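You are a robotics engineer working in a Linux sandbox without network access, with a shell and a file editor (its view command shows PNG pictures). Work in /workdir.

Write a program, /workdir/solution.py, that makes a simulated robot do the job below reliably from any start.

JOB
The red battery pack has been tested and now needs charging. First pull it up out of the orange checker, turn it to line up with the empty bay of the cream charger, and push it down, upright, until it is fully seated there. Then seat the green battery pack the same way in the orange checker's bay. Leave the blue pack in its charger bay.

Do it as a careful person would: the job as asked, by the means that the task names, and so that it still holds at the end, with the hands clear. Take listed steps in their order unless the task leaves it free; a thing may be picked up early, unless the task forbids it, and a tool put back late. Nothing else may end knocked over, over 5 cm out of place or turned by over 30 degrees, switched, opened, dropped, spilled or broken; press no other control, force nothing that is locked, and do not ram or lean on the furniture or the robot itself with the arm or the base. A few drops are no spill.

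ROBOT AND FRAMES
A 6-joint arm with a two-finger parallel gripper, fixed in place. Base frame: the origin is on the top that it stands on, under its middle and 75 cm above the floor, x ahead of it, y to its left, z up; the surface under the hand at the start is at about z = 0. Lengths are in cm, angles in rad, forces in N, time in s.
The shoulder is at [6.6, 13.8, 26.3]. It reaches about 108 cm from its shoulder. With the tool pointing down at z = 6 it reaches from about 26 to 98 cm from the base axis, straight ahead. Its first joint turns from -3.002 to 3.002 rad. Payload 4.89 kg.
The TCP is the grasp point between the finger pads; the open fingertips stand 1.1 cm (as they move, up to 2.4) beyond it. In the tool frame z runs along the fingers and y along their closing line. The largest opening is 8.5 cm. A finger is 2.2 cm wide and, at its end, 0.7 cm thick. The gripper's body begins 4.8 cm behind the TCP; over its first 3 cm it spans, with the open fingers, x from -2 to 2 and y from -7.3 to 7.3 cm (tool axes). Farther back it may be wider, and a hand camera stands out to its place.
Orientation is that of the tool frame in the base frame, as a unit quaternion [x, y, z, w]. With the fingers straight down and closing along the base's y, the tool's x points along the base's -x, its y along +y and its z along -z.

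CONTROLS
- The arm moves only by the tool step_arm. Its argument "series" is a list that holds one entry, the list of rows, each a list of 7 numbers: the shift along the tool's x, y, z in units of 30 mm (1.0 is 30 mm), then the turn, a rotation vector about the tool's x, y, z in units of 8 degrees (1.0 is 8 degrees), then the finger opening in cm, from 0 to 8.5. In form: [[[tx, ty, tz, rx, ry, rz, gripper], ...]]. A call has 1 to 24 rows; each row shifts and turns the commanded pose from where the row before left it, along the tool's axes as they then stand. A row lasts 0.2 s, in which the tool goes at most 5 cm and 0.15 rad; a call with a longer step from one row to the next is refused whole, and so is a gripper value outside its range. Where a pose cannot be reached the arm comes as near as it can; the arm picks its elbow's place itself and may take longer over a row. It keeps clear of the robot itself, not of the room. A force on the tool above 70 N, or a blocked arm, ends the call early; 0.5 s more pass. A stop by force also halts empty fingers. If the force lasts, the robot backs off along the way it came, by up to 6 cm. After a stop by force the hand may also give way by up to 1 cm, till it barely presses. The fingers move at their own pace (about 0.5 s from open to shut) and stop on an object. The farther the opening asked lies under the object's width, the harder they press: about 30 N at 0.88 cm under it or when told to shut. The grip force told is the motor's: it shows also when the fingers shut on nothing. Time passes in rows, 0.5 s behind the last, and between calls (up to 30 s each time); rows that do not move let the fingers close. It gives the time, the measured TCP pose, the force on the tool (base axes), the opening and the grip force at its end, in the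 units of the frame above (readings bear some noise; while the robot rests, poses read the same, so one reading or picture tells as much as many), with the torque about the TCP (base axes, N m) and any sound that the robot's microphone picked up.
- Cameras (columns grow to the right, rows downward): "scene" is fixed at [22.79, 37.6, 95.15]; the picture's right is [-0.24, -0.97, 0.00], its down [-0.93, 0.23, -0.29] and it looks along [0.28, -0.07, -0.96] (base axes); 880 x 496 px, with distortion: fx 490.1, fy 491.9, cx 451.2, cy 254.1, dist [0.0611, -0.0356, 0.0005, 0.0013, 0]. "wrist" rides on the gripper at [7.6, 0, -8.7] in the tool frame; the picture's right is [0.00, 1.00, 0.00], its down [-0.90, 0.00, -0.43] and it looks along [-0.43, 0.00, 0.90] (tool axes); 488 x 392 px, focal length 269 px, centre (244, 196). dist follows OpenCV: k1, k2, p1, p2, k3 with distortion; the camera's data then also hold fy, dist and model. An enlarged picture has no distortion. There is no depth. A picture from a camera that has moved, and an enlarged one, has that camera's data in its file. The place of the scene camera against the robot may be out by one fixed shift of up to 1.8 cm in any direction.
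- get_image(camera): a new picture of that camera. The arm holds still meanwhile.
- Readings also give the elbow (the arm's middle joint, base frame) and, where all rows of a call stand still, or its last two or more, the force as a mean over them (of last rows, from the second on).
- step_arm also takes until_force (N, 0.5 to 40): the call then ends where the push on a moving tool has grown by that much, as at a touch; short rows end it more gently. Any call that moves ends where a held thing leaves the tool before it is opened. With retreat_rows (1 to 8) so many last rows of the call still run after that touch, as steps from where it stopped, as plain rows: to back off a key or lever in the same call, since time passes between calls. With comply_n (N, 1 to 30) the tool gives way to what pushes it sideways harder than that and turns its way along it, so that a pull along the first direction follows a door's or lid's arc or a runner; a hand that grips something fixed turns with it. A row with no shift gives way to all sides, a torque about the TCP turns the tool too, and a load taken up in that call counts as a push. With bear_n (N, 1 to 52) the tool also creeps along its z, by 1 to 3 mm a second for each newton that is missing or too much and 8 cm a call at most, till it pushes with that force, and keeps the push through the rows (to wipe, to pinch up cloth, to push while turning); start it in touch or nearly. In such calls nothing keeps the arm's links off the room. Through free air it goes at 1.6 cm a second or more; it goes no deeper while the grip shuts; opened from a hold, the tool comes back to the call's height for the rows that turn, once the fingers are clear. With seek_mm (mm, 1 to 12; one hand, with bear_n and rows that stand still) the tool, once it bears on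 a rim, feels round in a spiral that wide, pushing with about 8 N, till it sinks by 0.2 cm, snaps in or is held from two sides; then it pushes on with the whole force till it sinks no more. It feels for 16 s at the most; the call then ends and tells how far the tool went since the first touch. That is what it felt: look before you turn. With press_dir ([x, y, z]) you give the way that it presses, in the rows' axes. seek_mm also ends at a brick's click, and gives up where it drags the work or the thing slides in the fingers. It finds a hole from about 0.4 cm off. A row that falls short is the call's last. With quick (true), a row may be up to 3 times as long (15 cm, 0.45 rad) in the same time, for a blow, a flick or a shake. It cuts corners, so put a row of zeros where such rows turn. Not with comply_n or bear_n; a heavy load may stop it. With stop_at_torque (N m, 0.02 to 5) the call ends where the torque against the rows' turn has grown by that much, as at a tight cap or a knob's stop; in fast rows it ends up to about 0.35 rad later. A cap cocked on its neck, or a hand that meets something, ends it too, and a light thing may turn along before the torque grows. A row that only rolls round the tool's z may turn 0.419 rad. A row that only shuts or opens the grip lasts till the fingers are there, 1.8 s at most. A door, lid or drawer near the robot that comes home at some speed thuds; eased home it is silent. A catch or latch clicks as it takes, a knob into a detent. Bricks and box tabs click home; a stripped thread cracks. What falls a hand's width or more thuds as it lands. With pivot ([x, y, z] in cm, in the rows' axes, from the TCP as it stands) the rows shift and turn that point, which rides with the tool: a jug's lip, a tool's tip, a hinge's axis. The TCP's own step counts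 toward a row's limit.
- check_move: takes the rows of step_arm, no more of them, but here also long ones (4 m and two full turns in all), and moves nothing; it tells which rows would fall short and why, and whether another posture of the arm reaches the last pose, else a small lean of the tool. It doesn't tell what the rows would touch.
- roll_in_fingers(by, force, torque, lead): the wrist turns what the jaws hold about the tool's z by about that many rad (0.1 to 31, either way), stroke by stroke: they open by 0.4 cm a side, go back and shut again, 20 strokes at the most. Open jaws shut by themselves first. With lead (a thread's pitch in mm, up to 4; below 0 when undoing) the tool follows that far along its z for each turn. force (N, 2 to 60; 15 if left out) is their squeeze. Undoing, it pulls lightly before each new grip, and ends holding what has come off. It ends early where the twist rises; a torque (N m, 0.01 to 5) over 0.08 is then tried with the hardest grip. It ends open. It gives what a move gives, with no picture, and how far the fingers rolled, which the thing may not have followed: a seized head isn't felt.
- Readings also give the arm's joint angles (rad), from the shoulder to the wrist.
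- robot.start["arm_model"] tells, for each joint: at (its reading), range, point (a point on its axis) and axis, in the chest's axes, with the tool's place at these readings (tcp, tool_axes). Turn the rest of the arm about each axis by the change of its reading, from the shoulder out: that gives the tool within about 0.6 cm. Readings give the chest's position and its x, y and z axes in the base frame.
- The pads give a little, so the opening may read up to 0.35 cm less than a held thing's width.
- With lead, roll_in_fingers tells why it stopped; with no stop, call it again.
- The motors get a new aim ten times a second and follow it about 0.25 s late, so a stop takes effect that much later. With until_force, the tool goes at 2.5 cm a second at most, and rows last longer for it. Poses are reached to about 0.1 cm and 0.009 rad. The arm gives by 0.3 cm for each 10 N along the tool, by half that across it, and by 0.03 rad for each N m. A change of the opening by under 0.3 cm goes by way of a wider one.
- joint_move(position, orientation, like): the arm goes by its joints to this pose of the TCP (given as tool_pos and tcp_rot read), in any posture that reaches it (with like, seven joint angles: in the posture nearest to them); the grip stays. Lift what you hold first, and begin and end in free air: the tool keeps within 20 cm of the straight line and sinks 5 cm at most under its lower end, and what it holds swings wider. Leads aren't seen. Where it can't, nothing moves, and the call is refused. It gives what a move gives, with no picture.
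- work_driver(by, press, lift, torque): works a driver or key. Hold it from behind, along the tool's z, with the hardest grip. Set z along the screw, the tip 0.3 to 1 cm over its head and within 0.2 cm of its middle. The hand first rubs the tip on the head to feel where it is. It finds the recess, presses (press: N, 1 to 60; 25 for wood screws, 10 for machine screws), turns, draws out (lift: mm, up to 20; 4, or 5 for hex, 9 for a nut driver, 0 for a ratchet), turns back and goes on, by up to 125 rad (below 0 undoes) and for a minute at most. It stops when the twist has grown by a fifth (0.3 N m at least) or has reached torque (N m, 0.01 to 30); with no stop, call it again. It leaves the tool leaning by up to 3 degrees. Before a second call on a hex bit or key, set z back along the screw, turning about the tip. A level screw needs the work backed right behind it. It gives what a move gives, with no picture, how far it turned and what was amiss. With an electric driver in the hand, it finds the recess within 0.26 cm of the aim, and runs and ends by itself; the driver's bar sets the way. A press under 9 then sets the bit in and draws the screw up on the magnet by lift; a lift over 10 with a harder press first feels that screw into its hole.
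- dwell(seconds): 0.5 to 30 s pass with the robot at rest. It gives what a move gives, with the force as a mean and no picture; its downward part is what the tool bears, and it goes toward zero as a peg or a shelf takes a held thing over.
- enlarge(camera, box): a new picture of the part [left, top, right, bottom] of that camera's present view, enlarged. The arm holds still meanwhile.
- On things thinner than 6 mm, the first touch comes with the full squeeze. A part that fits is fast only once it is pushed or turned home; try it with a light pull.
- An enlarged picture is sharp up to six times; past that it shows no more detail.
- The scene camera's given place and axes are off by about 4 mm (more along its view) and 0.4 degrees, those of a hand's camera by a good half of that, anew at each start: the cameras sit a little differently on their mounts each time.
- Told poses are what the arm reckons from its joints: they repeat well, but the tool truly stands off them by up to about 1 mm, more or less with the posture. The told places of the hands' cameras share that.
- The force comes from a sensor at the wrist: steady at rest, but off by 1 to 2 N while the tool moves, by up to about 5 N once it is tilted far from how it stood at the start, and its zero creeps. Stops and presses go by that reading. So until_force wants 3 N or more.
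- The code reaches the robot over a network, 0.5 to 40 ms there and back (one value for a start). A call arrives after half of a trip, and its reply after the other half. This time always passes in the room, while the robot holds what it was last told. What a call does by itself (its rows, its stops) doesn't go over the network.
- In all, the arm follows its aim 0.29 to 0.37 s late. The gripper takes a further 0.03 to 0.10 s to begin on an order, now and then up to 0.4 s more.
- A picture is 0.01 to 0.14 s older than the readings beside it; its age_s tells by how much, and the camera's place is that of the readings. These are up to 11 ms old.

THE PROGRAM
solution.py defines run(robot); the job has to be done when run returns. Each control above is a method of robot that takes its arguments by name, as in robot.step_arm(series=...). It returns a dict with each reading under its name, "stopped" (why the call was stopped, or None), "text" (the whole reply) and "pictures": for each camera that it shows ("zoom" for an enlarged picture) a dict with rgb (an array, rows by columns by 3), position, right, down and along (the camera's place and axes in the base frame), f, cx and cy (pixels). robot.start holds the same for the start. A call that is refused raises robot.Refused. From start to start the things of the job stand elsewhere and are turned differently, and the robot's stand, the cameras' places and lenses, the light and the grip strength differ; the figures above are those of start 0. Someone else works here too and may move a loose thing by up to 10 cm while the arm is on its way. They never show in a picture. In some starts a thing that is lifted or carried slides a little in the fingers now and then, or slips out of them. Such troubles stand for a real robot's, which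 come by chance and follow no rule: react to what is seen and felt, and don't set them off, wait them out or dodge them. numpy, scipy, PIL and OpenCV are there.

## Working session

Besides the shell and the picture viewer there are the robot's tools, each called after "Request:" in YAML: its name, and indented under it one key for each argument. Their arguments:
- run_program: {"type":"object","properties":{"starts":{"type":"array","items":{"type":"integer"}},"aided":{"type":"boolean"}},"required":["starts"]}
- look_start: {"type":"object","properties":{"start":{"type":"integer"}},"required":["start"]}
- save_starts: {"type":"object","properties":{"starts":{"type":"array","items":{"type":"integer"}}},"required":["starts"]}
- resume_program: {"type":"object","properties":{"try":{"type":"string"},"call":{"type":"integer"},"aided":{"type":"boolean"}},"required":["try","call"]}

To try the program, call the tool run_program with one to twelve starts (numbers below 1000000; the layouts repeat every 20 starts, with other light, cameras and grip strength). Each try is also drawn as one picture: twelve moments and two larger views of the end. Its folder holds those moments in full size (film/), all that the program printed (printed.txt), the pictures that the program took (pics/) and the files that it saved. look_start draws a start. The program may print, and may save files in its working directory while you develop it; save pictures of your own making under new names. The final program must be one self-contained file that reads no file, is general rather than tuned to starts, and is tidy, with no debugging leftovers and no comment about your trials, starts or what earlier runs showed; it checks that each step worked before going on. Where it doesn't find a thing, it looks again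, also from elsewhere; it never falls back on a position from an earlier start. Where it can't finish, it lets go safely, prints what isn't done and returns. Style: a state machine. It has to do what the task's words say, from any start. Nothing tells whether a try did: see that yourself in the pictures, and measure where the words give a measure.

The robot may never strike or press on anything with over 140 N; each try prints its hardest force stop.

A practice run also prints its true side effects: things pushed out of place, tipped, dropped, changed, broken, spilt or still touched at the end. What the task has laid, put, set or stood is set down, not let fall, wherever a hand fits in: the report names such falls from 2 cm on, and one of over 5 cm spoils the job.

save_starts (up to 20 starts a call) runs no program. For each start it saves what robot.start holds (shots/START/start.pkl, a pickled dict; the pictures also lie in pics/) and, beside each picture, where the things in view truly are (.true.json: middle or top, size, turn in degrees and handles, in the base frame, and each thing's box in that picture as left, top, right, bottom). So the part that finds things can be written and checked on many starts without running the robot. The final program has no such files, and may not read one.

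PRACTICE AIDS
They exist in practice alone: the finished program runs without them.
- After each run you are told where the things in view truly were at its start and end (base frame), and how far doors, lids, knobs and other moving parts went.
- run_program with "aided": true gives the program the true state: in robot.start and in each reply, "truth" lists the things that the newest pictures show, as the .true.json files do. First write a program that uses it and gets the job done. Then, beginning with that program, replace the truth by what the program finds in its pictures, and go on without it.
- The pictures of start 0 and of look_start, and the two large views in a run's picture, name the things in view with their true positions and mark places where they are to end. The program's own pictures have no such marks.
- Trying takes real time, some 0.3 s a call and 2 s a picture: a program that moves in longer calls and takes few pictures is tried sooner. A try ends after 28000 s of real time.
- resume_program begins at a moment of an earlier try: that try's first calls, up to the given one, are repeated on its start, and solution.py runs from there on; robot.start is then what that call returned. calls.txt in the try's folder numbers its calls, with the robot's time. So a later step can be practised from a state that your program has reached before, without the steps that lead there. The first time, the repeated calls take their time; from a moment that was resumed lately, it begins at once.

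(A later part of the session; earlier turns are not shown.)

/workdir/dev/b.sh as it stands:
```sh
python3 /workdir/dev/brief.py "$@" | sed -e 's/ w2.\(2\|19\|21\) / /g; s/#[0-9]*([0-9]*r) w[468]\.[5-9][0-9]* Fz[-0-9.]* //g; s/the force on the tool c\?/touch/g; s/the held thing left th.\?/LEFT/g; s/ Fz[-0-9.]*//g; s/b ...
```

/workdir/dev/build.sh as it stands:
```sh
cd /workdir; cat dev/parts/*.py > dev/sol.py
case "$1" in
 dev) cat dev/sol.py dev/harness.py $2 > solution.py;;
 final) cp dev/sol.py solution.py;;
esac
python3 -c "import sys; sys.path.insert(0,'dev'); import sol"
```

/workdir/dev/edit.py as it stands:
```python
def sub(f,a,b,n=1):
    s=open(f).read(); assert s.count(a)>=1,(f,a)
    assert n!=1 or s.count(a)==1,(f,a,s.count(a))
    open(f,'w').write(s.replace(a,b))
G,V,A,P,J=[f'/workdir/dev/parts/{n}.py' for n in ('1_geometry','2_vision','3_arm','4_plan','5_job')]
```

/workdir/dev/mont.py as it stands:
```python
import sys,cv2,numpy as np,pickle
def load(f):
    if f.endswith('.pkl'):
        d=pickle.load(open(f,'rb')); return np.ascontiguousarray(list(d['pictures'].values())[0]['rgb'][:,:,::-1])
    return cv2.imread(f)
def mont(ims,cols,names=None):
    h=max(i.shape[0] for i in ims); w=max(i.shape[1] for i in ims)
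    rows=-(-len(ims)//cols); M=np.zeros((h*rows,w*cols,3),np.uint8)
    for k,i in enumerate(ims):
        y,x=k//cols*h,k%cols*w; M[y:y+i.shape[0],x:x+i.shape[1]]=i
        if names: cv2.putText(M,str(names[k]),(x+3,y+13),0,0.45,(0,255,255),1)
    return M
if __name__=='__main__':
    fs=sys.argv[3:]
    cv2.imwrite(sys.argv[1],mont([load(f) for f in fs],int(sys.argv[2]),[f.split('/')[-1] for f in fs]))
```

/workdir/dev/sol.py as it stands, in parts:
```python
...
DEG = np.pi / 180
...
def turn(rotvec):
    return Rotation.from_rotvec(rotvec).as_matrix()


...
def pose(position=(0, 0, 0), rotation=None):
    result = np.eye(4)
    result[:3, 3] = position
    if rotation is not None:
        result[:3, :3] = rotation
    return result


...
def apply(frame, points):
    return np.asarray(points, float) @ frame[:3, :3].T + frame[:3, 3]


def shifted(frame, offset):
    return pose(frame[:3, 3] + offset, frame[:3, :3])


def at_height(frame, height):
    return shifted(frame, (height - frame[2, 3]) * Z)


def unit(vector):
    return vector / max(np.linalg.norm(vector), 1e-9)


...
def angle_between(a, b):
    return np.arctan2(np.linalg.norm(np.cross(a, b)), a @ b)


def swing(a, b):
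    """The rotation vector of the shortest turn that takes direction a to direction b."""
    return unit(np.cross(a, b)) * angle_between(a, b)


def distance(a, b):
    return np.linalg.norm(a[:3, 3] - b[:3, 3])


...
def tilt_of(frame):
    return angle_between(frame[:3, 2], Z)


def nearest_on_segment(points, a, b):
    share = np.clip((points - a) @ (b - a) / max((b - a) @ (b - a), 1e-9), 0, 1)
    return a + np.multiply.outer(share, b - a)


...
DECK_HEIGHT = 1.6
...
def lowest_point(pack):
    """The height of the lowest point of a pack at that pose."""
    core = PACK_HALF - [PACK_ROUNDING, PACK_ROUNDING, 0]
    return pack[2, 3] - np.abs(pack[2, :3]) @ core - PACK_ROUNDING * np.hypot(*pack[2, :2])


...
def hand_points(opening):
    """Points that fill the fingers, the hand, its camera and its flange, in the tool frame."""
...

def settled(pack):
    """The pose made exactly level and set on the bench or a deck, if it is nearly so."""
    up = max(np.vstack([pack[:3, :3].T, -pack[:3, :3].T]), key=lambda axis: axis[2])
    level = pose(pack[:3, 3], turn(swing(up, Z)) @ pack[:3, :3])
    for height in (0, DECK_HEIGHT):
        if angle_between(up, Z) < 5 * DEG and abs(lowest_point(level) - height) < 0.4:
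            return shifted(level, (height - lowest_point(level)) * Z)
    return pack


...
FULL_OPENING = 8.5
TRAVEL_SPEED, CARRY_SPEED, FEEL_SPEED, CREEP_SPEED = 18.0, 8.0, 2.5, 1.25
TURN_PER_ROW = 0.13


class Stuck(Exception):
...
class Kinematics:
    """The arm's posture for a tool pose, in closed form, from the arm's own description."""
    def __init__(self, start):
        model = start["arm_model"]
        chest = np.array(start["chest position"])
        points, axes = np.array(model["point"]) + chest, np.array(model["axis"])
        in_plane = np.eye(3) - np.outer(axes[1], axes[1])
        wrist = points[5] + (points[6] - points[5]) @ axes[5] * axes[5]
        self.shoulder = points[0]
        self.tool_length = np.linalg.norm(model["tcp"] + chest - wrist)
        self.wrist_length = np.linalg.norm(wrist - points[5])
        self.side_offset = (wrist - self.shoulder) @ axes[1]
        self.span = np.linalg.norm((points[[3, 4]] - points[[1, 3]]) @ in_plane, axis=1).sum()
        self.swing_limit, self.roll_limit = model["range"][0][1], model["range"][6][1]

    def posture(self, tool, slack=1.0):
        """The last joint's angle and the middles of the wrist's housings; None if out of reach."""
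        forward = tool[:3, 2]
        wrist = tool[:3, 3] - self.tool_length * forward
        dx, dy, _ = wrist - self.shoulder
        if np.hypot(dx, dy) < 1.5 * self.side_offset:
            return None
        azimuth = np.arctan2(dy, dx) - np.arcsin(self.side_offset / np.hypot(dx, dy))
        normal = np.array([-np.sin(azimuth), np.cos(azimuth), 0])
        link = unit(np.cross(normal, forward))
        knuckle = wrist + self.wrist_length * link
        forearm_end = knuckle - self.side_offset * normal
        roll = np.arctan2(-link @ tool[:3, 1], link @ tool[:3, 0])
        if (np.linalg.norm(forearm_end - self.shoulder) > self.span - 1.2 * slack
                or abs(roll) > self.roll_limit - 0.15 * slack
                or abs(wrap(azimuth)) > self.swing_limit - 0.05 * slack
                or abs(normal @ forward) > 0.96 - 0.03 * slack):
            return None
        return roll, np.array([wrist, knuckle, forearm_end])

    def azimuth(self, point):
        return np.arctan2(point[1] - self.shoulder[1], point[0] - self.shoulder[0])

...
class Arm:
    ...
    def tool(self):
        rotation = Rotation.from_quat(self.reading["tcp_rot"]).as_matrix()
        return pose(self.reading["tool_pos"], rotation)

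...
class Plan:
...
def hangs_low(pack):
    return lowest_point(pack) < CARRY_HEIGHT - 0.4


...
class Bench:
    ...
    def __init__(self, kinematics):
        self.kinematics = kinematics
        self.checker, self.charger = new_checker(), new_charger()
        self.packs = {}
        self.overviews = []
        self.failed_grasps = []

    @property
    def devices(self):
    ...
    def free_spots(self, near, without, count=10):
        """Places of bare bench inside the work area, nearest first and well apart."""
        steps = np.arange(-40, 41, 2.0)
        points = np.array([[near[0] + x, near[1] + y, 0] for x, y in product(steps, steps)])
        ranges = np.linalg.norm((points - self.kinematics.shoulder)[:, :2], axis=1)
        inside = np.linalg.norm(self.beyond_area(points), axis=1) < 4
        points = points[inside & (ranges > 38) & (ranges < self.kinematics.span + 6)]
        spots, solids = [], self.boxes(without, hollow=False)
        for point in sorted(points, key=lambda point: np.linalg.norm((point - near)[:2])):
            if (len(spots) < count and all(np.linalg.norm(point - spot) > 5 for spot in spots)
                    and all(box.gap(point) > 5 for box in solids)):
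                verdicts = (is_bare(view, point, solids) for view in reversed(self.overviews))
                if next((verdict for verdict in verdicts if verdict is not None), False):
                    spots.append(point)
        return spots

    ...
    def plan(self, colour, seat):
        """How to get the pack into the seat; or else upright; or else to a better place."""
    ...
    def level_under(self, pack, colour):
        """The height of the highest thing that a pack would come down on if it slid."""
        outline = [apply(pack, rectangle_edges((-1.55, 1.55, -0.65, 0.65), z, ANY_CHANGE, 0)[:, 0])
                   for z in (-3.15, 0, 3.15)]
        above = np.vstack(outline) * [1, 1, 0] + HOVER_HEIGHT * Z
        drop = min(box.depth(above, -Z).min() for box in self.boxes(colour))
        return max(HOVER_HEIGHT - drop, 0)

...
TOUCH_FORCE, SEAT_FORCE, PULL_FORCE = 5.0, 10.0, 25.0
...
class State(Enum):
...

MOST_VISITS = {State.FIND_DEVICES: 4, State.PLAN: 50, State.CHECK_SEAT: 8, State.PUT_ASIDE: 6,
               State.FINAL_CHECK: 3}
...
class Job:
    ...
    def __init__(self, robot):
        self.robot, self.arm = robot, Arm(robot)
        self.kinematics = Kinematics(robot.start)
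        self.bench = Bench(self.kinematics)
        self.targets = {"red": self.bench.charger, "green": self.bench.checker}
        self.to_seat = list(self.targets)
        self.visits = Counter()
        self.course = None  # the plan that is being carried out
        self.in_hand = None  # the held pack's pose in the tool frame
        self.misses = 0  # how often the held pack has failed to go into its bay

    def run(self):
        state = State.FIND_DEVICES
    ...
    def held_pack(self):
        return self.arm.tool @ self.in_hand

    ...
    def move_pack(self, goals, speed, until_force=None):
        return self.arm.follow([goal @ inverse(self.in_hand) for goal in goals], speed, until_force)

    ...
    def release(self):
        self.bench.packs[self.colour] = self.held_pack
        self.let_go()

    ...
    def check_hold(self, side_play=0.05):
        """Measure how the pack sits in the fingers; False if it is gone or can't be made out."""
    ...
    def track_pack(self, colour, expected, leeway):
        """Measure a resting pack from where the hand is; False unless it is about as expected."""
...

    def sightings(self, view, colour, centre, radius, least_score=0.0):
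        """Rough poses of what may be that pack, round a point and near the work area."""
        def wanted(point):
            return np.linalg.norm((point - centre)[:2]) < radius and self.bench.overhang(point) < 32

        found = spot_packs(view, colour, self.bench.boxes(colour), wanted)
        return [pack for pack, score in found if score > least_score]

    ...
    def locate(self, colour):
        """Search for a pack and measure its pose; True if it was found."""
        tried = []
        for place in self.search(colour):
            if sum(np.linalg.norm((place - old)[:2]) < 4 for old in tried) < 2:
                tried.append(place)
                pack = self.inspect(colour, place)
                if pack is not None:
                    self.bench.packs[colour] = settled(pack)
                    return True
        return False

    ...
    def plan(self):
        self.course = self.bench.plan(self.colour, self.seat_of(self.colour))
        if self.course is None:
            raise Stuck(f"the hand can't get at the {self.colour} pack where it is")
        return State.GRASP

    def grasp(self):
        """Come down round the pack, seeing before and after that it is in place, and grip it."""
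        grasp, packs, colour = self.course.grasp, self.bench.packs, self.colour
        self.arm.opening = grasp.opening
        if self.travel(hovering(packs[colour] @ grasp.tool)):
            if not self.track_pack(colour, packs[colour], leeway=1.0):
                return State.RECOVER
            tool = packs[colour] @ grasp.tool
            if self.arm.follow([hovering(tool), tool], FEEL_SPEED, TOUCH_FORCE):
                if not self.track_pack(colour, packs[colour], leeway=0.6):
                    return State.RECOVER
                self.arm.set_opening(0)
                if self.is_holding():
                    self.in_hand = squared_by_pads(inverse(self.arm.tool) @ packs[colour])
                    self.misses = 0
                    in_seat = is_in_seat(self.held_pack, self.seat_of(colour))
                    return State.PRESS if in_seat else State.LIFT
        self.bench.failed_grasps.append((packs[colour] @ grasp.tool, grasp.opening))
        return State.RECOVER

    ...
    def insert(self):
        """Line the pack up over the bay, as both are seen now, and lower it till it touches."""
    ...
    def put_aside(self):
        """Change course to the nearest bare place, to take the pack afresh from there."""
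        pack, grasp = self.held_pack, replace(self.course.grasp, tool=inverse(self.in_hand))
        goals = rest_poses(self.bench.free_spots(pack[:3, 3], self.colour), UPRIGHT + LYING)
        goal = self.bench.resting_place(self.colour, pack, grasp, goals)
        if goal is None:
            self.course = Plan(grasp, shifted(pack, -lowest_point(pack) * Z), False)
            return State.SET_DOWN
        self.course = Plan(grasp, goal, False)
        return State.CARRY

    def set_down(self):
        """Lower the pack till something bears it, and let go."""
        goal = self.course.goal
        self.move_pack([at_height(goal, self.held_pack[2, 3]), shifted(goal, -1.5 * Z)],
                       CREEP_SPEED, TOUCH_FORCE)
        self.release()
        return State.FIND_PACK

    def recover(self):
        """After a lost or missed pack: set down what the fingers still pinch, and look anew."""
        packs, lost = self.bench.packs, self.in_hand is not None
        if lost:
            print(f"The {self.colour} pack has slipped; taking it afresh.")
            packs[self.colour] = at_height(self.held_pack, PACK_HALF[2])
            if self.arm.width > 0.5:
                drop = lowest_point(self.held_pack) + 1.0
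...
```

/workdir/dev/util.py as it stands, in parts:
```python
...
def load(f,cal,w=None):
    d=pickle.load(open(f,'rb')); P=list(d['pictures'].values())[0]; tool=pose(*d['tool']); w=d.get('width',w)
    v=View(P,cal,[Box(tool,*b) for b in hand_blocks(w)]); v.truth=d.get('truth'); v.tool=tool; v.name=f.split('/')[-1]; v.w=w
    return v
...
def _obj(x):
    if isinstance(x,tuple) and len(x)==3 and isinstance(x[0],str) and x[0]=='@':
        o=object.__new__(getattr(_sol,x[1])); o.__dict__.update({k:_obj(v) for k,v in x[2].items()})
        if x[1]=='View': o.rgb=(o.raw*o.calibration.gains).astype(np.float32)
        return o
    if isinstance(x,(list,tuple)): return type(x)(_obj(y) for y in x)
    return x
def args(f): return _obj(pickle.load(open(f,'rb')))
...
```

```bash
cd /workdir && cp -r dev/parts dev/parts_v013 && cat > dev/e6.py <<'E'
from edit import *
sub(A, '''TURN_PER_ROW = 0.13
''', '''TURN_PER_ROW = 0.13
FOREARM_BERTH = 7.5  # how far the hand keeps from the axes of the forearm and of its end housing
''')
sub(A, '''        self.span = np.linalg.norm((points[[3, 4]] - points[[1, 3]]) @ in_plane, axis=1).sum()
        self.swing_limit, self.roll_limit = model["range"][0][1], model["range"][6][1]
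''', '''        self.links = np.linalg.norm((points[[3, 4]] - points[[1, 3]]) @ in_plane, axis=1)
        self.span = self.links.sum()
        self.swing_limit, self.roll_limit = model["range"][0][1], model["range"][6][1]

    def forearm_gap(self, tool, forearm_end, normal):
        """How near the open hand comes to the axes of the forearm and of the housing at its end."""
        (upper, lower), line = self.links, forearm_end - self.shoulder
        along = (upper ** 2 - lower ** 2 + line @ line) / (2 * np.linalg.norm(line))
        elbow = (self.shoulder + along * unit(line)
                 + np.sqrt(max(upper ** 2 - along ** 2, 0)) * np.cross(unit(line), normal))
        hand = hand_points(FULL_OPENING)
        hand = apply(tool, hand[hand[:, 2] > -13.5])
        axes = ((elbow, forearm_end), forearm_end + np.outer((-6, self.side_offset), normal))
        return min(np.linalg.norm(hand - nearest_on_segment(hand, *axis), axis=1).min()
                   for axis in axes)
''')
sub(A, '''                or abs(normal @ forward) > 0.96 - 0.03 * slack):
            return None
''', '''                or abs(normal @ forward) > 0.96 - 0.03 * slack):
            return None
        leans = forward[2] > -0.9
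        if leans and self.forearm_gap(tool, forearm_end, normal) < FOREARM_BERTH + 0.5 * slack:
            return None
''')
E
python3 dev/e6.py 2>&1 || (cd dev && python3 e6.py); sh dev/build.sh && cat > dev/t_self.py <<'E'
from util import *
s=pickle.load(open('/workdir/shots/11/start.pkl','rb')); K=Kinematics(s); m=s['arm_model']; chest=np.array(s['chest position'])
def fk(q):
    T=pose(np.array(m['tcp'])+chest,np.array(m['tool_axes']).T)
    for i in range(6,-1,-1):
        p=np.array(m['point'][i])+chest
        T=pose(p)@pose(rotation=turn(np.array(m['axis'][i])*(q[i]-m['at'][i])))@pose(-p)@T
    return T
def gap(tool):
    forward=tool[:3,2]; wrist=tool[:3,3]-K.tool_length*forward; dx,dy,_=wrist-K.shoulder
    az=np.arctan2(dy,dx)-np.arcsin(K.side_offset/np.hypot(dx,dy)); n=np.array([-np.sin(az),np.cos(az),0]); link=unit(np.cross(n,forward))
    fe=wrist+K.wrist_length*link-K.side_offset*n
    return K.forearm_gap(tool,fe,n), n@forward
T=fk([0.634,1.009,0,1.689,2.838,2.695,-1.721]); print(T[:3,3],gap(T))
for w2 in (1.57,2.0,2.1,2.2,2.3,2.4,2.5,2.6,2.7,0.8,0.4):
    print(w2,[round(gap(fk([0.634,1.009,0,1.689,2.838,w2,r]))[0],1) for r in np.linspace(-3,3,13)])
t=time.time()
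for _ in range(1000): K.posture(T)
print(time.time()-t, len(hand_points(8.5)))
E
cd dev && python3 t_self.py
```

```text
[62.68 31.2   4.58] (np.float64(4.051458808374885), np.float64(-0.9019627691939021))
1.57 [np.float64(13.3), np.float64(12.9), np.float64(13.2), np.float64(12.9), np.float64(11.3), np.float64(11.2), np.float64(11.2), np.float64(11.4), np.float64(12.6), np.float64(13.5), np.float64(13.0), np.float64(13.0), np.float64(13.5)]
2.0 [np.float64(10.7), np.float64(11.4), np.float64(11.6), np.float64(8.7), np.float64(7.3), np.float64(7.2), np.float64(9.1), np.float64(10.9), np.float64(11.9), np.float64(10.8), np.float64(11.0), np.float64(11.9), np.float64(10.9)]
2.1 [np.float64(9.9), np.float64(10.8), np.float64(10.8), np.float64(7.8), np.float64(6.1), np.float64(6.1), np.float64(8.3), np.float64(10.4), np.float64(11.0), np.float64(9.9), np.float64(10.3), np.float64(11.2), np.float64(10.0)]
2.2 [np.float64(9.0), np.float64(10.0), np.float64(9.8), np.float64(7.0), np.float64(4.9), np.float64(4.9), np.float64(7.4), np.float64(9.6), np.float64(9.8), np.float64(9.0), np.float64(9.4), np.float64(10.4), np.float64(9.1)]
2.3 [np.float64(8.0), np.float64(8.8), np.float64(8.5), np.float64(6.6), np.float64(3.8), np.float64(3.8), np.float64(6.5), np.float64(8.6), np.float64(8.5), np.float64(8.1), np.float64(8.6), np.float64(9.6), np.float64(8.2)]
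2.4 [np.float64(7.1), np.float64(7.6), np.float64(7.2), np.float64(6.4), np.float64(2.7), np.float64(2.7), np.float64(5.6), np.float64(7.3), np.float64(7.3), np.float64(7.2), np.float64(7.6), np.float64(8.9), np.float64(7.4)]
2.5 [np.float64(6.2), np.float64(6.2), np.float64(6.0), np.float64(6.3), np.float64(1.9), np.float64(2.0), np.float64(4.5), np.float64(6.0), np.float64(6.3), np.float64(6.5), np.float64(6.7), np.float64(8.0), np.float64(6.7)]
2.6 [np.float64(5.4), np.float64(5.0), np.float64(5.0), np.float64(5.5), np.float64(1.8), np.float64(1.2), np.float64(3.5), np.float64(4.9), np.float64(5.3), np.float64(5.5), np.float64(5.7), np.float64(7.3), np.float64(6.2)]
2.7 [np.float64(4.9), np.float64(3.9), np.float64(4.3), np.float64(4.9), np.float64(1.8), np.float64(0.8), np.float64(2.4), np.float64(4.1), np.float64(4.4), np.float64(4.2), np.float64(4.8), np.float64(6.6), np.float64(5.9)]
0.8 [np.float64(13.5), np.float64(13.0), np.float64(13.2), np.float64(13.5), np.float64(12.6), np.float64(11.4), np.float64(11.3), np.float64(11.4), np.float64(12.6), np.float64(13.5), np.float64(13.2), np.float64(13.0), np.float64(13.5)]
0.4 [np.float64(13.5), np.float64(13.0), np.float64(13.2), np.float64(13.5), np.float64(12.6), np.float64(11.4), np.float64(11.3), np.float64(11.4), np.float64(12.6), np.float64(13.5), np.float64(13.2), np.float64(13.0), np.float64(13.5)]
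0.30287837982177734 816
```

```bash
cd /workdir && cat > dev/e6.py <<'E'
from edit import *
sub(A, 'FOREARM_BERTH = 7.5 ', 'FOREARM_BERTH = 7.0 ')
sub(A, 'leans = forward[2] > -0.9\n', 'leans = forward[2] > -0.93\n')
E
(cd dev && python3 e6.py); sh dev/build.sh; cat dev/t1.py; cat dev/t_plan.py | head -60; cat dev/t_low.py; sh dev/b.sh 013_start1 | cut -c1-1500
```

```text
import sys,re; sys.path.insert(0,'/workdir/dev')
from util import *
for f in sorted(glob.glob('runs/01[123]_start*/*_plan.pkl')):
    b,col,seat=args(f); pack=b.packs[col]
    if tilt_of(pack)<0.1 or '013_start1/' in f: continue
    p=b.plan(col,seat)
    if p is None or p.into_bay or tilt_of(p.goal)>.1: continue
    t=p.goal@p.grasp.tool; q=b.kinematics.posture(t); n=unit(q[1][1]-q[1][2])
    print(f[5:-9],round(p.grasp.slant/DEG),round(n@t[:3,2],2),q[1][:,2],round(q[0],1))
import sys; sys.path.insert(0,'/workdir/dev')
from util import *
print([(g.width,round(g.slant/DEG),g.tool[:3,3].round(1).tolist()) for g in raising_grasps()[:20]])
for f in sorted(glob.glob('runs/011_start*/*_plan.pkl')+glob.glob('runs/008_start1/*_plan.pkl')):
    b,col,seat=args(f); pack=b.packs[col]
    if tilt_of(pack)<0.1: continue
    t=time.time(); p=b.plan(col,seat)
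    print(f[5:-9],fmt(pack),p and (p.into_bay,float(p.grasp.width),round(p.grasp.slant/DEG),fmt(p.goal)),f'{time.time()-t:.1f}s')
from t_held import *
k=0
for run,n,a,t in cases(sys.argv[1],'fit_held_pack'):
    if run=='011_start8' and 50<n<115: continue
    c,yaw,tilt=min(t,key=lambda x:np.linalg.norm(x[0]-a[2][:3,3]))
    p,s=fit_held_pack(*a); k+=1
    if s<0.78: print(run,n,f's {s:.2f} change {distance(p,a[2]):.1f} {twist(p,a[2]):.2f} err {np.linalg.norm(p[:3,3]-c):.1f} {tilt_of(p)/DEG-tilt:.0f} play {a[4]}',flush=True)
print(k)
== 013_start1
|FIND_ |CALIB |MEASU |SURVE f21[23.3,86.4,4.0]-105/136:0.30 f25[23.7,85.2,5.0]95/13:0.22 f28[23.9,85.9,4.9]102/21:0.18 f34[3.4,44.7,3.6]-6/0:0.99 
FIND_ f40[8.1,74.1,5.2]-0/0:0.96 |PLAN #40 BAY slant=0 at=[0. 0. 1.6] goal=<[28.28 82.04 5.2] -90/0> |Gok 
LIFT #46(8r) T[8.0,74.2,7.2]0/0 [3.4,44.8,3.6]-6/0 f47[8.0,74.1,7.1]-0/0:0.97 
LIFT #48(4r) T[8.0,74.2,8.5]0/0 [3.4,44.8,3.6]-6/0 f49[8.0,74.2,8.5]-0/0:1.00 #50(4r) #51(3r) w3.2 #52(2r) w3.2 |RECOV 
FIND_ T[20.1,66.3,2.9]-58/90 [3.4,44.8,3.6]-6/0 f61[20.1,66.2,2.9]-57/90:0.97 |PLAN #61 bay=False w=4.0 open=6.6 slant=70 at=[0. -1.68 1.56] goal=<[28.13 68.23 3.6] -120/0> |GRASP f63[20.0,66.2,2.7]-58/90:0.77 f65[19.9,66.1,2.7]-58/90:0.40 |RECOV 
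FIND_ f74[20.1,66.2,2.9]-58/90:0.98 |PLAN #74 bay=False w=4.0 open=6.6 slant=70 at=[0. -1.68 1.56] goal=<[28.13 68.22 3.6] -120/0> |GRASP f76[20.0,66.2,2.7]-58/90:0.78 f78[19.9,66.1,2.7]-59/90:0.42 |RECOV 
FIND_ f87[20.1,66.2,2.9]-58/90:0.96 |PLAN #87 bay=False w=4.0 open=6.6 slant=70 at=[-0. -1.68 1.56] goal=<[28.14 68.22 3.6] -120/0> |GRASP f89[20.0,66.2,2.7]-58/90:0.75 f91[19.9,66.1,2.7]-59/90:0.42 |RECOV 
FIND_ f100[20.1,66.2,2.9]-58/90:0.93 |PLAN #100 bay=False w=4.0 open=6.6 slant=70 at=[0. -1.68 1.56] goal=<[28.14 68.24 3.6] -120/0> |GRASP f102[20.0,66.2,2.7]-58/90:0.77 f104[19.9,66.1,2.7]-59/90:0.44 |RECOV 
FIND_ f114[20.1,66.2,2.9]-58/90:0.97 |PLAN #114 bay=False w=4.0 open=6.6 slant=70 at=[-0. -1.68 1.56] goal=<[26.1 72.22 3.6] -120/0> |GRASP f117[20.0,66.2,2.7]-58/90:0.77 f119[19.9,66.1,2.7]-59/90:0.40 |RECOV 
FIND_ f129[20.1,66.2,2.9]-58/90:0.96 |PLAN #129 bay=False w=4.0 open=6.6 slant=70 at=[0. -1.68 1.56] goal=<[26.11 72.22 3.6] -120/0> |GRASP f132[20.0,66.2,2.7]-58/90:0.76 f134[19.8,66.1,2.7]-58/90:0.41 |RECOV 
FIND_ f144[20.1,66.2,2.9]-58/90:0.97 |PLAN #144 bay=False w=4.0 open=6.6 slant=70 at=[-0. -1.68 1.56] goal=<[26.12 72.22 3.6] -120/0> |GRASP f147[20.0,66.2,2.7]-58/90:0.76 f149[19.9,66.1,2.7]-59/90:0.43 |RECOV 
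FIND_ f159[20.1,66.2,2.9]-58/90:0.97 |PLAN #159 bay=False w=4.0 open=6.6 slant=70 at=[0. -1.68 1.56] goal=<[26.11 72.2 3.6] -120/0> |GRASP f162[20.0,66.2,2.7]-58/90:0.76 f164[19.9,66.1,2.7]-58/90:0.40 |RECOV 
FIND_ f173[20.1,66.2,3.0]-58/90:0.91 |PLAN #173 bay=False w=4.0 open=6.6 slant=70 at=[0. -1.68 1.56] goal=<[26.15 72.22 3.6] -120/0> |GRASP f175[20.0,66.2,2.7]-58/90:0.78 f177[19.9,66.1,2.7]-58/90:0.37 |RECOV 
FIND_ f186[20.1,66.2,2.9]-58/90:0.98 |PLAN #186 bay=False w=4.0 open=6.6 slant=70 at=[0. -1.68 1.56] goal=<[26.14 72.23 3.6] -120/0> |GRASP f188[20.0,66.2,2.7]-58/90:0.75 f190[19.9,66.1,2.7]-59/90:0.44 |RECOV 
FIND_ f200[20.1,66.2,2.9]-58/90:0.97 |PLAN #200 bay=False w=4.0 open=6.6 slant=70 at=[0. -1.68 1.56] goal=<[26.11 72.22 3.6] -120/0> |GRASP f203[20.0,66.2,2.7]-58/90:0.79 f205[19.9,66.1,2.7]-58/90:0.41 |RECOV 
FIND_ f214[20.1,66.2,3.0]-58/90:0.97 |PLAN #214 bay=False w=4.0 open=6.6 slant=70 at=[0. -1.68 1.56] goal=<[28.13 68.23 3.6] -120/0> |GRASP f216[20.0,66.2,2.7]-58/90:0.79 f218[19.9,66.1,2.7]-59/90:0.41 |RECOV 
FIND_ f227[20.1,66.2,3.0]-58/90:0.90 |PLAN #227 bay=False w=4.0 open=6.6 slant=70 at=[0. -1.68 1.56] goal=<[28.14 68.22 3.6] -120/0> |GRASP f229[20.0,66.2,2.7]-58/90:0.79 f231[19.9,66.1,2.7]-58/90:0.40 |RECOV 
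FIND_ f240[20.1,66.2,2.9]-58/90:0.94 |PLAN #240 bay=False w=4.0 open=6.6 slant=70 at=[0. -1.68 1.56] goal=<[28.14 68.24 3.6] -120/0> |GRASP f242[20.1,66.2,2.7]-58/90:0.76 f244[19.9,66.1,2.7]-59/90:0.42 |RECOV 
FIND_ f253[20.2,66.2,3.0]-58/90:0.93 |PLAN #253 bay=False w=4.0 open=6.6 slant=70 at=[-0. -1.68 1.56] goal=<[28.16 68.22 3.6] -120/0> |GRASP f255[20.0,66.2,2.7]-58/90:0.76 f257[19.9,66.1,2.7]-57/90:0.38 |RECOV 
FIND_ f266[20.1,66.2,2.9]-58/90:0.98 |PLAN #266 bay=False w=4.0 open=6.6 slant=70 at=[0. -1.68 1.56] goal=<[28.14 68.21 3.6] -120/0> |GRASP f268[20.0,66.2,2.7]-58/90:0.78 f270[19.9,66.1,2.7]-59/90:0.43 |RECOV 
FIND_ f279[20.1,66.2,2.9]-58/90:0.97 |PLAN #279 bay=False w=4.0 open=6.6 slant=70 at=[0. -1.68 1.56] goal=<[26.13 72.23 3.6] -120/0> |GRASP f281[20.0,66.2,2.7]-58/90:0.78 f283[19.9,66.1,2.7]-59/90:0.43 |RECOV 
FIND_ f292[20.1,66.2,2.9]-58/90:0.98 |PLAN #292 bay=False w=4.0 open=6.6 slant=70 at=[0. -1.68 1.56] goal=<[28.12 68.24 3.6] -120/0> |GRASP f294[20.0,66.2,2.7]-58/90:0.78 f296[19.9,66.1,2.7]-59/90:0.48 |RECOV 
FIND_ f305[20.1,66.2,2.9]-58/90:0.98 |PLAN #305 bay=False w=4.0 open=6.6 slant=70 at=[0. -1.68 1.56] goal=<[28.12 68.22 3.6] -120/0> |GRASP f307[20.0,66.2,2.7]-58/90:0.74 f309[19.9,66.1,2.7]-59/90:0.43 |RECOV 
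FIND_ f319[20.1,66.2,2.9]-58/90:0.97 |PLAN #319 bay=False w=4.0 open=6.6 slant=70 at=[0. -1.68 1.56] goal=<[26.11 72.22 3.6] -120/0> |GRASP f322[20.0,66.2,2.7]-58/90:0.78 f324[19.9,66.1,2.7]-58/90:0.41 |RECOV 
FIND_ f334[20.1,66.2,2.9]-58/90:0.97 |PLAN #334 bay=False w=4.0 open=6.6 slant=70 at=[0. -1.68 1.56] goal=<[26.12 72.22 3.6] -120/0> |GRASP f337[20.0,66.2,2.7]-58/90:0.77 f339[19.9,66.1,2.7]-59/90:0.43 |RECOV 
FIND_ f348[20.1,66.2,3.0]-58/90:0.97 |PLAN #348 bay=False w=4.0 open=6.6 slant=70 at=[-0. -1.68 1.56] goal=<[28.15 68.21 3.6] -120/0> |GRASP f350[20.0,66.2,2.7]-58/90:0.77 f352[19.9,66.1,2.7]-59/90:0.42 |RECOV 
FIND_ f361[20.1,66.2,2.9]-58/90:0.96 |PLAN #361 bay=False w=4.0 open=6.6 slant=70 at=[0. -1.68 1.56] goal=<[28.15 68.23 3.6] -120/0> |GRASP f363[20.0,66.2,2.7]-58/90:0.76 f365[19.9,66.1,2.7]-58/90:0.43 |RECOV 
FIND_ f374[20.1,66.2,3.0]-58/90:0.96 |PLAN #374 bay=False w=4.0 open=6.6 slant=70 at=[-0. -1.68 1.56] goal=<[26.15 72.22 3.6] -120/0> |GRASP f376[20.0,66.2,2.7]-58/90:0.79 f378[19.9,66.1,2.7]-59/90:0.43 |RECOV 
FIND_ f387[20.1,66.2,2.9]-58/90:0.97 |PLAN #387 bay=False w=4.0 open=6.6 slant=70 at=[0. -1.68 1.56] goal=<[28.13 68.22 3.6] -120/0> |GRASP f389[20.0,66.2,2.7]-58/90:0.78 f391[19.9,66.1,2.7]-58/90:0.40 |RECOV 
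FIND_ f400[20.1,66.2,2.9]-58/90:0.96 |PLAN #400 bay=False w=4.0 open=6.6 slant=70 at=[0. -1.68 1.56] goal=<[26.12 72.23 3.6] -120/0> |GRASP f402[20.0,66.2,2.7]-58/90:0.76 f404[19.9,66.1,2.7]-58/90:0.41 |RECOV 
FIND_ f414[20.1,66.2,2.9]-58/90:0.96 |PLAN #414 bay=False w=4.0 open=6.6 slant=70 at=[0. -1.68 1.56] goal=<[26.13 72.22 3.6] -120/0> |GRASP f417[20.1,66.2,2.7]-58/90:0.78 f419[19.9,66.1,2.7]-58/90:0.38 |RECOV 
FIND_ f429[20.1,66.2,2.9]-58/90:0.97 |PLAN #429 bay=False w=4.0 open=6.6 slant=70 at=[-0. -1.68 1.56] goal=<[26.12 72.22 3.6] -120/0> |GRASP f432[20.1,66.2,2.7]-58/90:0.78 f434[19.9,66.1,2.7]-59/90:0.42 |RECOV 
FIND_ f444[20.1,66.2,2.9]-58/90:0.97 |PLAN #444 bay=False w=4.0 open=6.6 slant=70 at=[0. -1.68 1.56] goal=<[26.12 72.23 3.6] -120/0> |GRASP f447[20.0,66.1,2.7]-58/90:0.76 f449[19.9,66.1,2.7]-59/90:0.41 |RECOV 
FIND_ f459[20.1,66.2,2.9]-58/90:0.96 |PLAN #459 bay=False w=4.0 open=6.6 slant=70 at=[-0. -1.68 1.56] goal=<[26.11 72.21 3.6] -120/0> |GRASP f462[20.0,66.2,2.7]-58/90:0.78 f464[19.9,66.1,2.7]-58/90:0.47 |RECOV 
FIND_ f473[20.1,66.2,2.9]-58/90:0.99 |PLAN #473 bay=False w=4.0 open=6.6 slant=70 at=[0. -1.68 1.56] goal=<[28.14 68.22 3.6] -120/0> |GRASP f475[20.0,66.2,2.7]-58/90:0.78 f477[19.9,66.1,2.7]-58/90:0.43 |RECOV 
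FIND_ f487[20.1,66.2,2.9]-58/90:0.97 |PLAN #487 bay=False w=4.0 open=6.6 slant=70 at=[0. -1.68 1.56] goal=<[26.12 72.21 3.6] -120/0> |GRASP f490[20.0,66.2,2.7]-58/90:0.78 f492[19.9,66.1,2.7]-59/90:0.42 |RECOV 
FIND_ f502[20.1,66.2,2.9]-58/90:0.96 |PLAN #502 bay=False w=4.0 open=6.6 slant=70 at=[0. -1.68 1.56] goal=<[26.11 72.23 3.6] -120/0> |GRASP f505[20.0,66.2,2.7]-58/90:0.76 f507[19.9,66.1,2.7]-58/90:0.39 |RECOV 
FIND_ f516[20.1,66.2,2.9]-58/90:0.97 |PLAN #516 bay=False w=4.0 open=6.6 slant=70 at=[0. -1.68 1.56] goal=<[28.14 68.23 3.6] -120/0> |GRASP f518[20.0,66.2,2.7]-58/90:0.75 f520[19.9,66.1,2.7]-59/90:0.43 |RECOV 
FIND_ f530[20.1,66.2,2.9]-58/90:0.97 |PLAN #530 bay=False w=4.0 open=6.6 slant=70 at=[0. -1.68 1.56] goal=<[26.13 72.21 3.6] -120/0> |GRASP f533[20.0,66.2,2.7]-58/90:0.77 f535[19.9,66.1,2.7]-58/90:0.42 |RECOV 
FIND_ f545[20.1,66.2,2.9]-58/90:0.97 |PLAN #545 bay=False w=4.0 open=6.6 slant=70 at=[0. -1.68 1.56] goal=<[26.12 72.21 3.6] -120/0> |GRASP f548[20.0,66.2,2.7]-58/90:0.76 f550[19.9,66.1,2.7]-59/90:0.46 |RECOV 
FIND_ f560[20.1,66.2,2.9]-58/90:0.97 |PLAN #560 bay=False w=4.0 open=6.6 slant=70 at=[0. -1.68 1.56] goal=<[26.12 72.23 3.6] -120/0> |GRASP f563[20.0,66.2,2.7]-58/90:0.76 f565[19.9,66.1,2.7]-59/90:0.44 |RECOV 
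FIND_ f575[20.1,66.2,2.9]-58/90:0.97 |PLAN #575 bay=False w=4.0 open=6.6 slant=70 at=[0. -1.68 1.56] goal=<[26.1 72.2 3.6] -120/0> |GRASP f578[20.0,66.2,2.7]-58/90:0.79 f580[19.9,66.1,2.7]-58/90:0.42 |RECOV 
FIND_ f590[20.1,66.2,2.9]-58/90:0.97 |PLAN #590 bay=False w=4.0 open=6.6 slant=70 at=[0. -1.68 1.56] goal=<[26.1 72.22 3.6] -120/0> |GRASP f593[20.0,66.2,2.7]-58/90:0.80 f595[19.9,66.1,2.7]-59/90:0.43 |RECOV 
FIND_ f604[20.1,66.2,3.0]-58/90:0.92 |PLAN #604 bay=False w=4.0 open=6.6 slant=70 at=[0. -1.68 1.56] goal=<[28.14 68.23 3.6] -120/0> |GRASP f606[20.1,66.2,2.7]-58/90:0.79 f608[19.9,66.1,2.7]-59/90:0.42 |RECOV 
FIND_ f617[20.1,66.2,2.9]-58/90:0.98 |PLAN #617 bay=False w=4.0 open=6.6 slant=70 at=[0. -1.68 1.56] goal=<[28.14 68.24 3.6] -120/0> |GRASP f619[20.0,66.2,2.7]-58/90:0.78 f621[19.9,66.1,2.7]-58/90:0.42 |RECOV 
FIND_ f631[20.1,66.2,2.9]-58/90:0.96 |PLAN #631 bay=False w=4.0 open=6.6 slant=70 at=[0. -1.68 1.56] goal=<[26.11 72.21 3.6] -120/0> |GRASP f634[20.0,66.2,2.7]-58/90:0.75 f636[19.9,66.1,2.7]-59/90:0.43 |RECOV 
FIND_ f646[20.1,66.2,2.9]-58/90:0.97 |PLAN #646 bay=False w=4.0 open=6.6 slant=70 at=[-0. -1.68 1.56] goal=<[26.11 72.22 3.6] -120/0> |GRASP f649[20.0,66.2,2.7]-58/90:0.76 f651[19.9,66.1,2.7]-58/90:0.40 |RECOV 
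FIND_ f661[20.1,66.2,2.9]-58/90:0.97 |PLAN #661 bay=False w=4.0 open=6.6 slant=70 at=[0. -1.68 1.56] goal=<[26.12 72.23 3.6] -120/0> |GRASP f664[20.0,66.2,2.7]-58/90:0.78 f666[19.9,66.1,2.7]-59/90:0.44 |RECOV 
FIND_ f675[20.1,66.2,3.0]-58/90:0.91 |PLAN #675 bay=False w=4.0 open=6.6 slant=70 at=[-0. -1.68 1.56] goal=<[28.14 68.22 3.6] -120/0> |GRASP f677[20.1,66.2,2.7]-58/90:0.76 f679[19.9,66.1,2.7]-59/90:0.41 |RECOV 
FIND_ f689[20.1,66.2,2.9]-58/90:0.96 |PLAN #689 bay=False w=4.0 open=6.6 slant=70 at=[0. -1.68 1.56] goal=<[26.1 72.21 3.6] -120/0> |GRASP f692[20.0,66.2,2.7]-58/90:0.75 f694[19.9,66.1,2.7]-59/90:0.43 |RECOV 
FIND_ f703[20.1,66.2,2.9]-58/90:0.97 |PLAN #703 bay=False w=4.0 open=6.6 slant=70 at=[-0. -1.68 1.56] goal=<[28.14 68.23 3.6] -120/0> |GRASP f705[20.0,66.2,2.7]-58/90:0.77 f707[19.9,66.1,2.7]-59/90:0.42 |RECOV 
FIND_ f716[20.1,66.2,3.0]-58/90:0.88 |PLAN #716 bay=False w=4.0 open=6.6 slant=70 at=[-0. -1.68 1.56] goal=<[26.14 72.22 3.6] -120/0> |GRASP f718[20.0,66.2,2.7]-58/90:0.79 f720[20.0,66.1,2.7]-58/90:0.45 |RECOV 
FIND_ f729[20.1,66.2,2.9]-58/90:0.98 |PLAN #729 bay=False w=4.0 open=6.6 slant=70 at=[0. -1.68 1.56] goal=<[26.14 72.24 3.6] -120/0> |GRASP f731[20.0,66.2,2.7]-58/90:0.78 f733[19.9,66.1,2.7]-59/90:0.41 |RECOV 
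FIND_ f743[20.1,66.2,2.9]-58/90:0.97
```

```bash
cd /workdir && cat > dev/e6.py <<'E'
from edit import *
sub(V, '''def settled(pack):
    """The pose made exactly level and set on the bench or a deck, if it is nearly so."""
    up = max(np.vstack([pack[:3, :3].T, -pack[:3, :3].T]), key=lambda axis: axis[2])
    level = pose(pack[:3, 3], turn(swing(up, Z)) @ pack[:3, :3])
    for height in (0, DECK_HEIGHT):
        if angle_between(up, Z) < 5 * DEG and abs(lowest_point(level) - height) < 0.4:
            return shifted(level, (height - lowest_point(level)) * Z)
    return pack
''', '''def settled(pack, height):
    """The pose made exactly level and set on a surface of that height, if it is nearly so."""
    up = max(np.vstack([pack[:3, :3].T, -pack[:3, :3].T]), key=lambda axis: axis[2])
    level = pose(pack[:3, 3], turn(swing(up, Z)) @ pack[:3, :3])
    if angle_between(up, Z) < 5 * DEG and abs(lowest_point(level) - height) < 0.4:
        return shifted(level, (height - lowest_point(level)) * Z)
    return pack
''')
sub(J, '''self.bench.packs[colour] = settled(pack)
''', '''self.bench.packs[colour] = settled(pack, self.bench.level_under(pack, colour))
''')
sub(J, '''        self.misses = 0  # how often the held pack has failed to go into its bay
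''', '''        self.misses = 0  # how often the held pack has failed to go into its bay
        self.doubted = []  # poses of a pack that a look on the way to it did not confirm
''')
sub(J, '''    def sightings(self, view''', '''    def is_still_there(self, leeway):
        """Check the pack on the way to it; but believe a pose that was measured three times."""
        expected = self.bench.packs[self.colour]
        if self.track_pack(self.colour, expected, leeway):
            return True
        self.doubted.append(expected)
        return sum(distance(expected, old) < 0.4 for old in self.doubted) >= 3

    def sightings(self, view''')
sub(J, 'if not self.track_pack(colour, packs[colour], leeway=1.0):', 'if not self.is_still_there(leeway=1.0):')
sub(J, 'if not self.track_pack(colour, packs[colour], leeway=0.6):', 'if not self.is_still_there(leeway=0.6):')
sub(J, '''        if goal is None:
            self.course = Plan(grasp, shifted(pack, -lowest_point(pack) * Z), False)
            return State.SET_DOWN
        self.course = Plan(grasp, goal, False)
        return State.CARRY

    def set_down(self):
        """Lower the pack till something bears it, and let go."""
        goal = self.course.goal
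        self.move_pack([at_height(goal, self.held_pack[2, 3]), shifted(goal, -1.5 * Z)],
                       CREEP_SPEED, TOUCH_FORCE)
        self.release()
''', '''        if goal is None:
            self.course = Plan(grasp, shifted(pack, -lowest_point(pack) * Z), False)
            return State.SET_DOWN
        self.course = Plan(grasp, goal, False)
        return State.LIFT if hangs_low(pack) else State.CARRY

    def set_down(self):
        """Lower the pack till something bears it and let go, unless the place proves taken."""
        def is_held_up():
            return self.held_pack[2, 3] > goal[2, 3] + 0.5

        goal, taken = self.course.goal, self.bench.taken_places
        self.move_pack([at_height(goal, self.held_pack[2, 3]), shifted(goal, -1.5 * Z)],
                       CREEP_SPEED, TOUCH_FORCE)
        place = goal[:3, 3] * [1, 1, 0]
        is_new = all(np.linalg.norm(place - old) > 2 for old in taken)
        if is_new and is_held_up() and self.check_hold() and is_held_up():
            taken.append(place)
            return State.PUT_ASIDE
        self.release()
''')
sub(J, 'State.PUT_ASIDE: 6,', 'State.PUT_ASIDE: 12,')
sub(P, '''        self.failed_grasps = []
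''', '''        self.failed_grasps = []
        self.taken_places = []  # where a pack was found to come down on something unseen
''')
sub(P, '''            if (len(spots) < count and all(np.linalg.norm(point - spot) > 5 for spot in spots)
                    and all(box.gap(point) > 5 for box in solids)):
''', '''            apart = all(np.linalg.norm(point - spot) > 5 for spot in spots + self.taken_places)
            if len(spots) < count and apart and all(box.gap(point) > 5 for box in solids):
''')
E
(cd dev && python3 e6.py); awk 'length>100' dev/parts/*.py; sh dev/build.sh dev dev/x_drop2.py; timeout 500 python3 dev/t1.py
```

```text
Traceback (most recent call last):
  File "/workdir/dev/t1.py", line 6, in <module>
    p=b.plan(col,seat)
  File "/workdir/dev/sol.py", line 1153, in plan
    and self.hand_fits(seat @ grasp.tool, grasp, solids)]
        ~~~~~~~~~~~~~~^^^^^^^^^^^^^^^^^^^^^^^^^^^^^^^^^^
  File "/workdir/dev/sol.py", line 1077, in hand_fits
    posture = self.kinematics.posture(tool)
  File "/workdir/dev/sol.py", line 802, in posture
    if leans and self.forearm_gap(tool, forearm_end, normal) < FOREARM_BERTH + 0.5 * slack:
                 ~~~~~~~~~~~~~~~~^^^^^^^^^^^^^^^^^^^^^^^^^^^
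  File "/workdir/dev/sol.py", line 773, in forearm_gap
    (upper, lower), line = self.links, forearm_end - self.shoulder
                           ^^^^^^^^^^
AttributeError: 'Kinematics' object has no attribute 'links'
```

```bash
cd /workdir && python3 - <<'E'
import sys; sys.path.insert(0,'dev')
from edit import *
sub('/workdir/dev/util.py', "        return o\n", "        if x[1]=='Kinematics' and not hasattr(o,'links'): o.links=np.array([42.5,o.span-42.5])\n        if x[1]=='Bench' and not hasattr(o,'taken_places'): o.taken_places=[]\n        return o\n")
E
cat > dev/t1.py <<'E'
import sys,re; sys.path.insert(0,'/workdir/dev')
from util import *
for f in sorted(glob.glob('runs/01[123]_start*/*_plan.pkl')):
    if '013_start1/' in f and '061' not in f: continue
    b,col,seat=args(f); pack=b.packs[col]
    if tilt_of(pack)<0.1: continue
    t0=time.time(); p=b.plan(col,seat); dt=time.time()-t0
    if p is None: print(f[5:-9],None,round(dt,1)); continue
    t=p.goal@p.grasp.tool; q=b.kinematics.posture(t); n=unit(q[1][1]-q[1][2])
    print(f[5:-9],p.into_bay,round(tilt_of(p.goal)/DEG),round(p.grasp.slant/DEG),round(n@t[:3,2],2),round(b.kinematics.forearm_gap(t,q[1][2],n),1),round(dt,1),flush=True)
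E
timeout 550 python3 dev/t1.py
```

```text
011_start0/054 True 0 31 0.24 11.3 0.6
011_start0/107 False 90 90 0.0 12.9 1.2
011_start0/124 False 90 90 0.0 11.2 1.1
011_start0/145 False 0 65 0.2 11.2 1.5
011_start0/162 False 0 65 0.19 11.2 1.1
011_start0/175 False 0 65 0.19 11.2 1.1
011_start10/080 False 90 90 -0.0 13.0 1.5
011_start10/100 False 0 65 -0.3 8.7 2.1
011_start10/118 False 90 105 -0.14 13.1 1.4
011_start10/138 False 90 90 -0.0 11.2 1.6
011_start10/153 False 90 90 -0.0 11.2 1.3
011_start10/170 False 90 90 0.0 11.2 1.3
011_start10/189 False 90 90 -0.0 11.2 1.4
011_start10/208 False 0 65 -0.18 10.4 1.7
011_start10/225 False 90 77 0.18 12.2 2.1
011_start10/244 False 0 65 -0.18 10.2 2.1
011_start10/318 True 0 30 -0.5 9.9 0.7
011_start2/052 False 0 48 0.21 11.3 1.4
011_start2/066 False 0 49 -0.08 11.0 1.4
011_start3/099 True 0 31 -0.52 9.8 0.6
011_start6/050 False 90 90 -0.0 13.0 0.7
011_start6/070 False 0 65 -0.29 9.5 1.0
011_start6/141 True 0 31 -0.52 9.9 0.7
011_start6/158 False 0 65 -0.31 9.3 4.4
011_start6/172 False 90 90 0.0 12.9 2.3
011_start6/187 False 0 55 -0.74 8.4 1.6
011_start8/120 True 0 27 -0.1 11.1 0.3
011_start8/177 False 0 61 -0.16 10.5 1.0
012_start12/057 False 0 48 -0.1 11.0 1.4
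012_start12/129 False 90 90 0.0 11.5 0.8
012_start12/155 False 0 65 0.4 11.3 0.9
012_start14/050 False 90 110 -0.27 12.3 0.6
012_start14/070 False 0 65 0.19 11.2 0.7
012_start16/052 False 0 37 0.15 11.3 0.8
012_start16/131 True 0 31 -0.51 9.9 0.5
012_start2/052 False 0 49 -0.08 11.0 1.4
012_start2/067 False 0 49 0.2 11.3 1.3
012_start2/083 False 0 49 -0.08 11.0 1.2
012_start2/091 False 0 49 -0.08 11.0 1.7
012_start2/164 False 0 69 0.4 11.3 1.2
012_start8/050 True 0 23 0.23 11.5 0.7
012_start8/102 True 0 29 -0.48 10.2 0.7
012_start9/058 False 90 95 -0.04 11.0 1.8
012_start9/077 False 0 65 0.28 11.2 1.9
012_start9/089 False 0 60 0.34 11.3 1.6
012_start9/104 False 0 70 0.33 11.2 1.4
012_start9/178 False 0 65 0.17 11.2 1.6
013_start1/061 False 0 70 0.27 11.2 1.6
013_start11/067 False 0 65 -0.27 9.7 1.3
013_start13/055 False 90 90 -0.0 12.9 2.1
013_start13/068 False 90 100 -0.13 12.8 1.8
013_start13/080 False 90 90 -0.0 12.9 1.8
013_start13/092 False 90 95 -0.07 12.9 1.5
013_start13/104 False 90 90 0.0 13.4 1.5
013_start13/116 False 90 100 -0.12 12.9 1.6
013_start13/128 False 90 90 0.0 12.9 1.4
013_start13/140 False 90 95 -0.07 12.9 1.6
013_start13/152 False 90 90 -0.0 12.9 1.5
013_start13/174 False 0 65 0.56 11.2 2.4
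013_start13/190 False 0 65 0.56 11.2 2.4
013_start13/207 False 90 95 -0.05 13.1 1.5
013_start13/225 False 90 90 -0.0 12.9 1.9
013_start13/246 False 0 65 0.65 11.3 2.3
013_start17/050 False 0 65 0.32 11.3 1.2
013_start17/151 False 0 55 -0.72 8.8 1.9
013_start17/163 False 0 55 -0.73 7.8 1.8
013_start17/175 False 90 90 0.0 11.5 0.8
013_start17/195 False 0 65 0.3 11.2 0.8
013_start7/049 False 90 85 0.05 11.4 1.5
013_start7/069 False 90 90 0.0 11.2 1.1
013_start7/081 False 90 100 -0.06 10.9 1.5
013_start7/093 False 90 90 0.0 11.2 1.5
013_start7/112 False 0 65 -0.35 8.7 1.5
013_start7/125 False 0 65 -0.35 8.9 1.7
013_start7/142 False 0 65 -0.34 8.9 1.4
013_start7/154 False 0 70 -0.35 8.3 1.0
013_start7/166 False 0 65 -0.34 8.9 1.4
013_start7/225 False 90 90 -0.0 11.2 0.9
013_start7/242 False 0 67 -0.35 8.4 1.0
013_start7/261 False 0 65 0.31 11.3 1.5
013_start7/274 False 0 70 0.32 11.2 1.1
013_start7/286 False 0 65 0.31 11.3 1.7
013_start7/298 False 0 70 0.32 11.2 1.2
013_start7/310 False 0 70 0.32 11.2 1.4
013_start7/322 False 0 70 0.32 11.2 1.4
013_start7/334 False 90 85 -0.05 12.9 1.4
013_start7/347 False 90 85 -0.04 12.9 1.4
013_start7/359 False 90 90 0.0 11.4 1.5
013_start7/378 False 0 66 0.32 11.3 1.8
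013_start7/394 False 0 69 0.32 11.2 1.4
013_start7/495 False 90 90 -0.0 12.9 0.9
013_start7/512 False 0 65 -0.24 9.9 1.5
```

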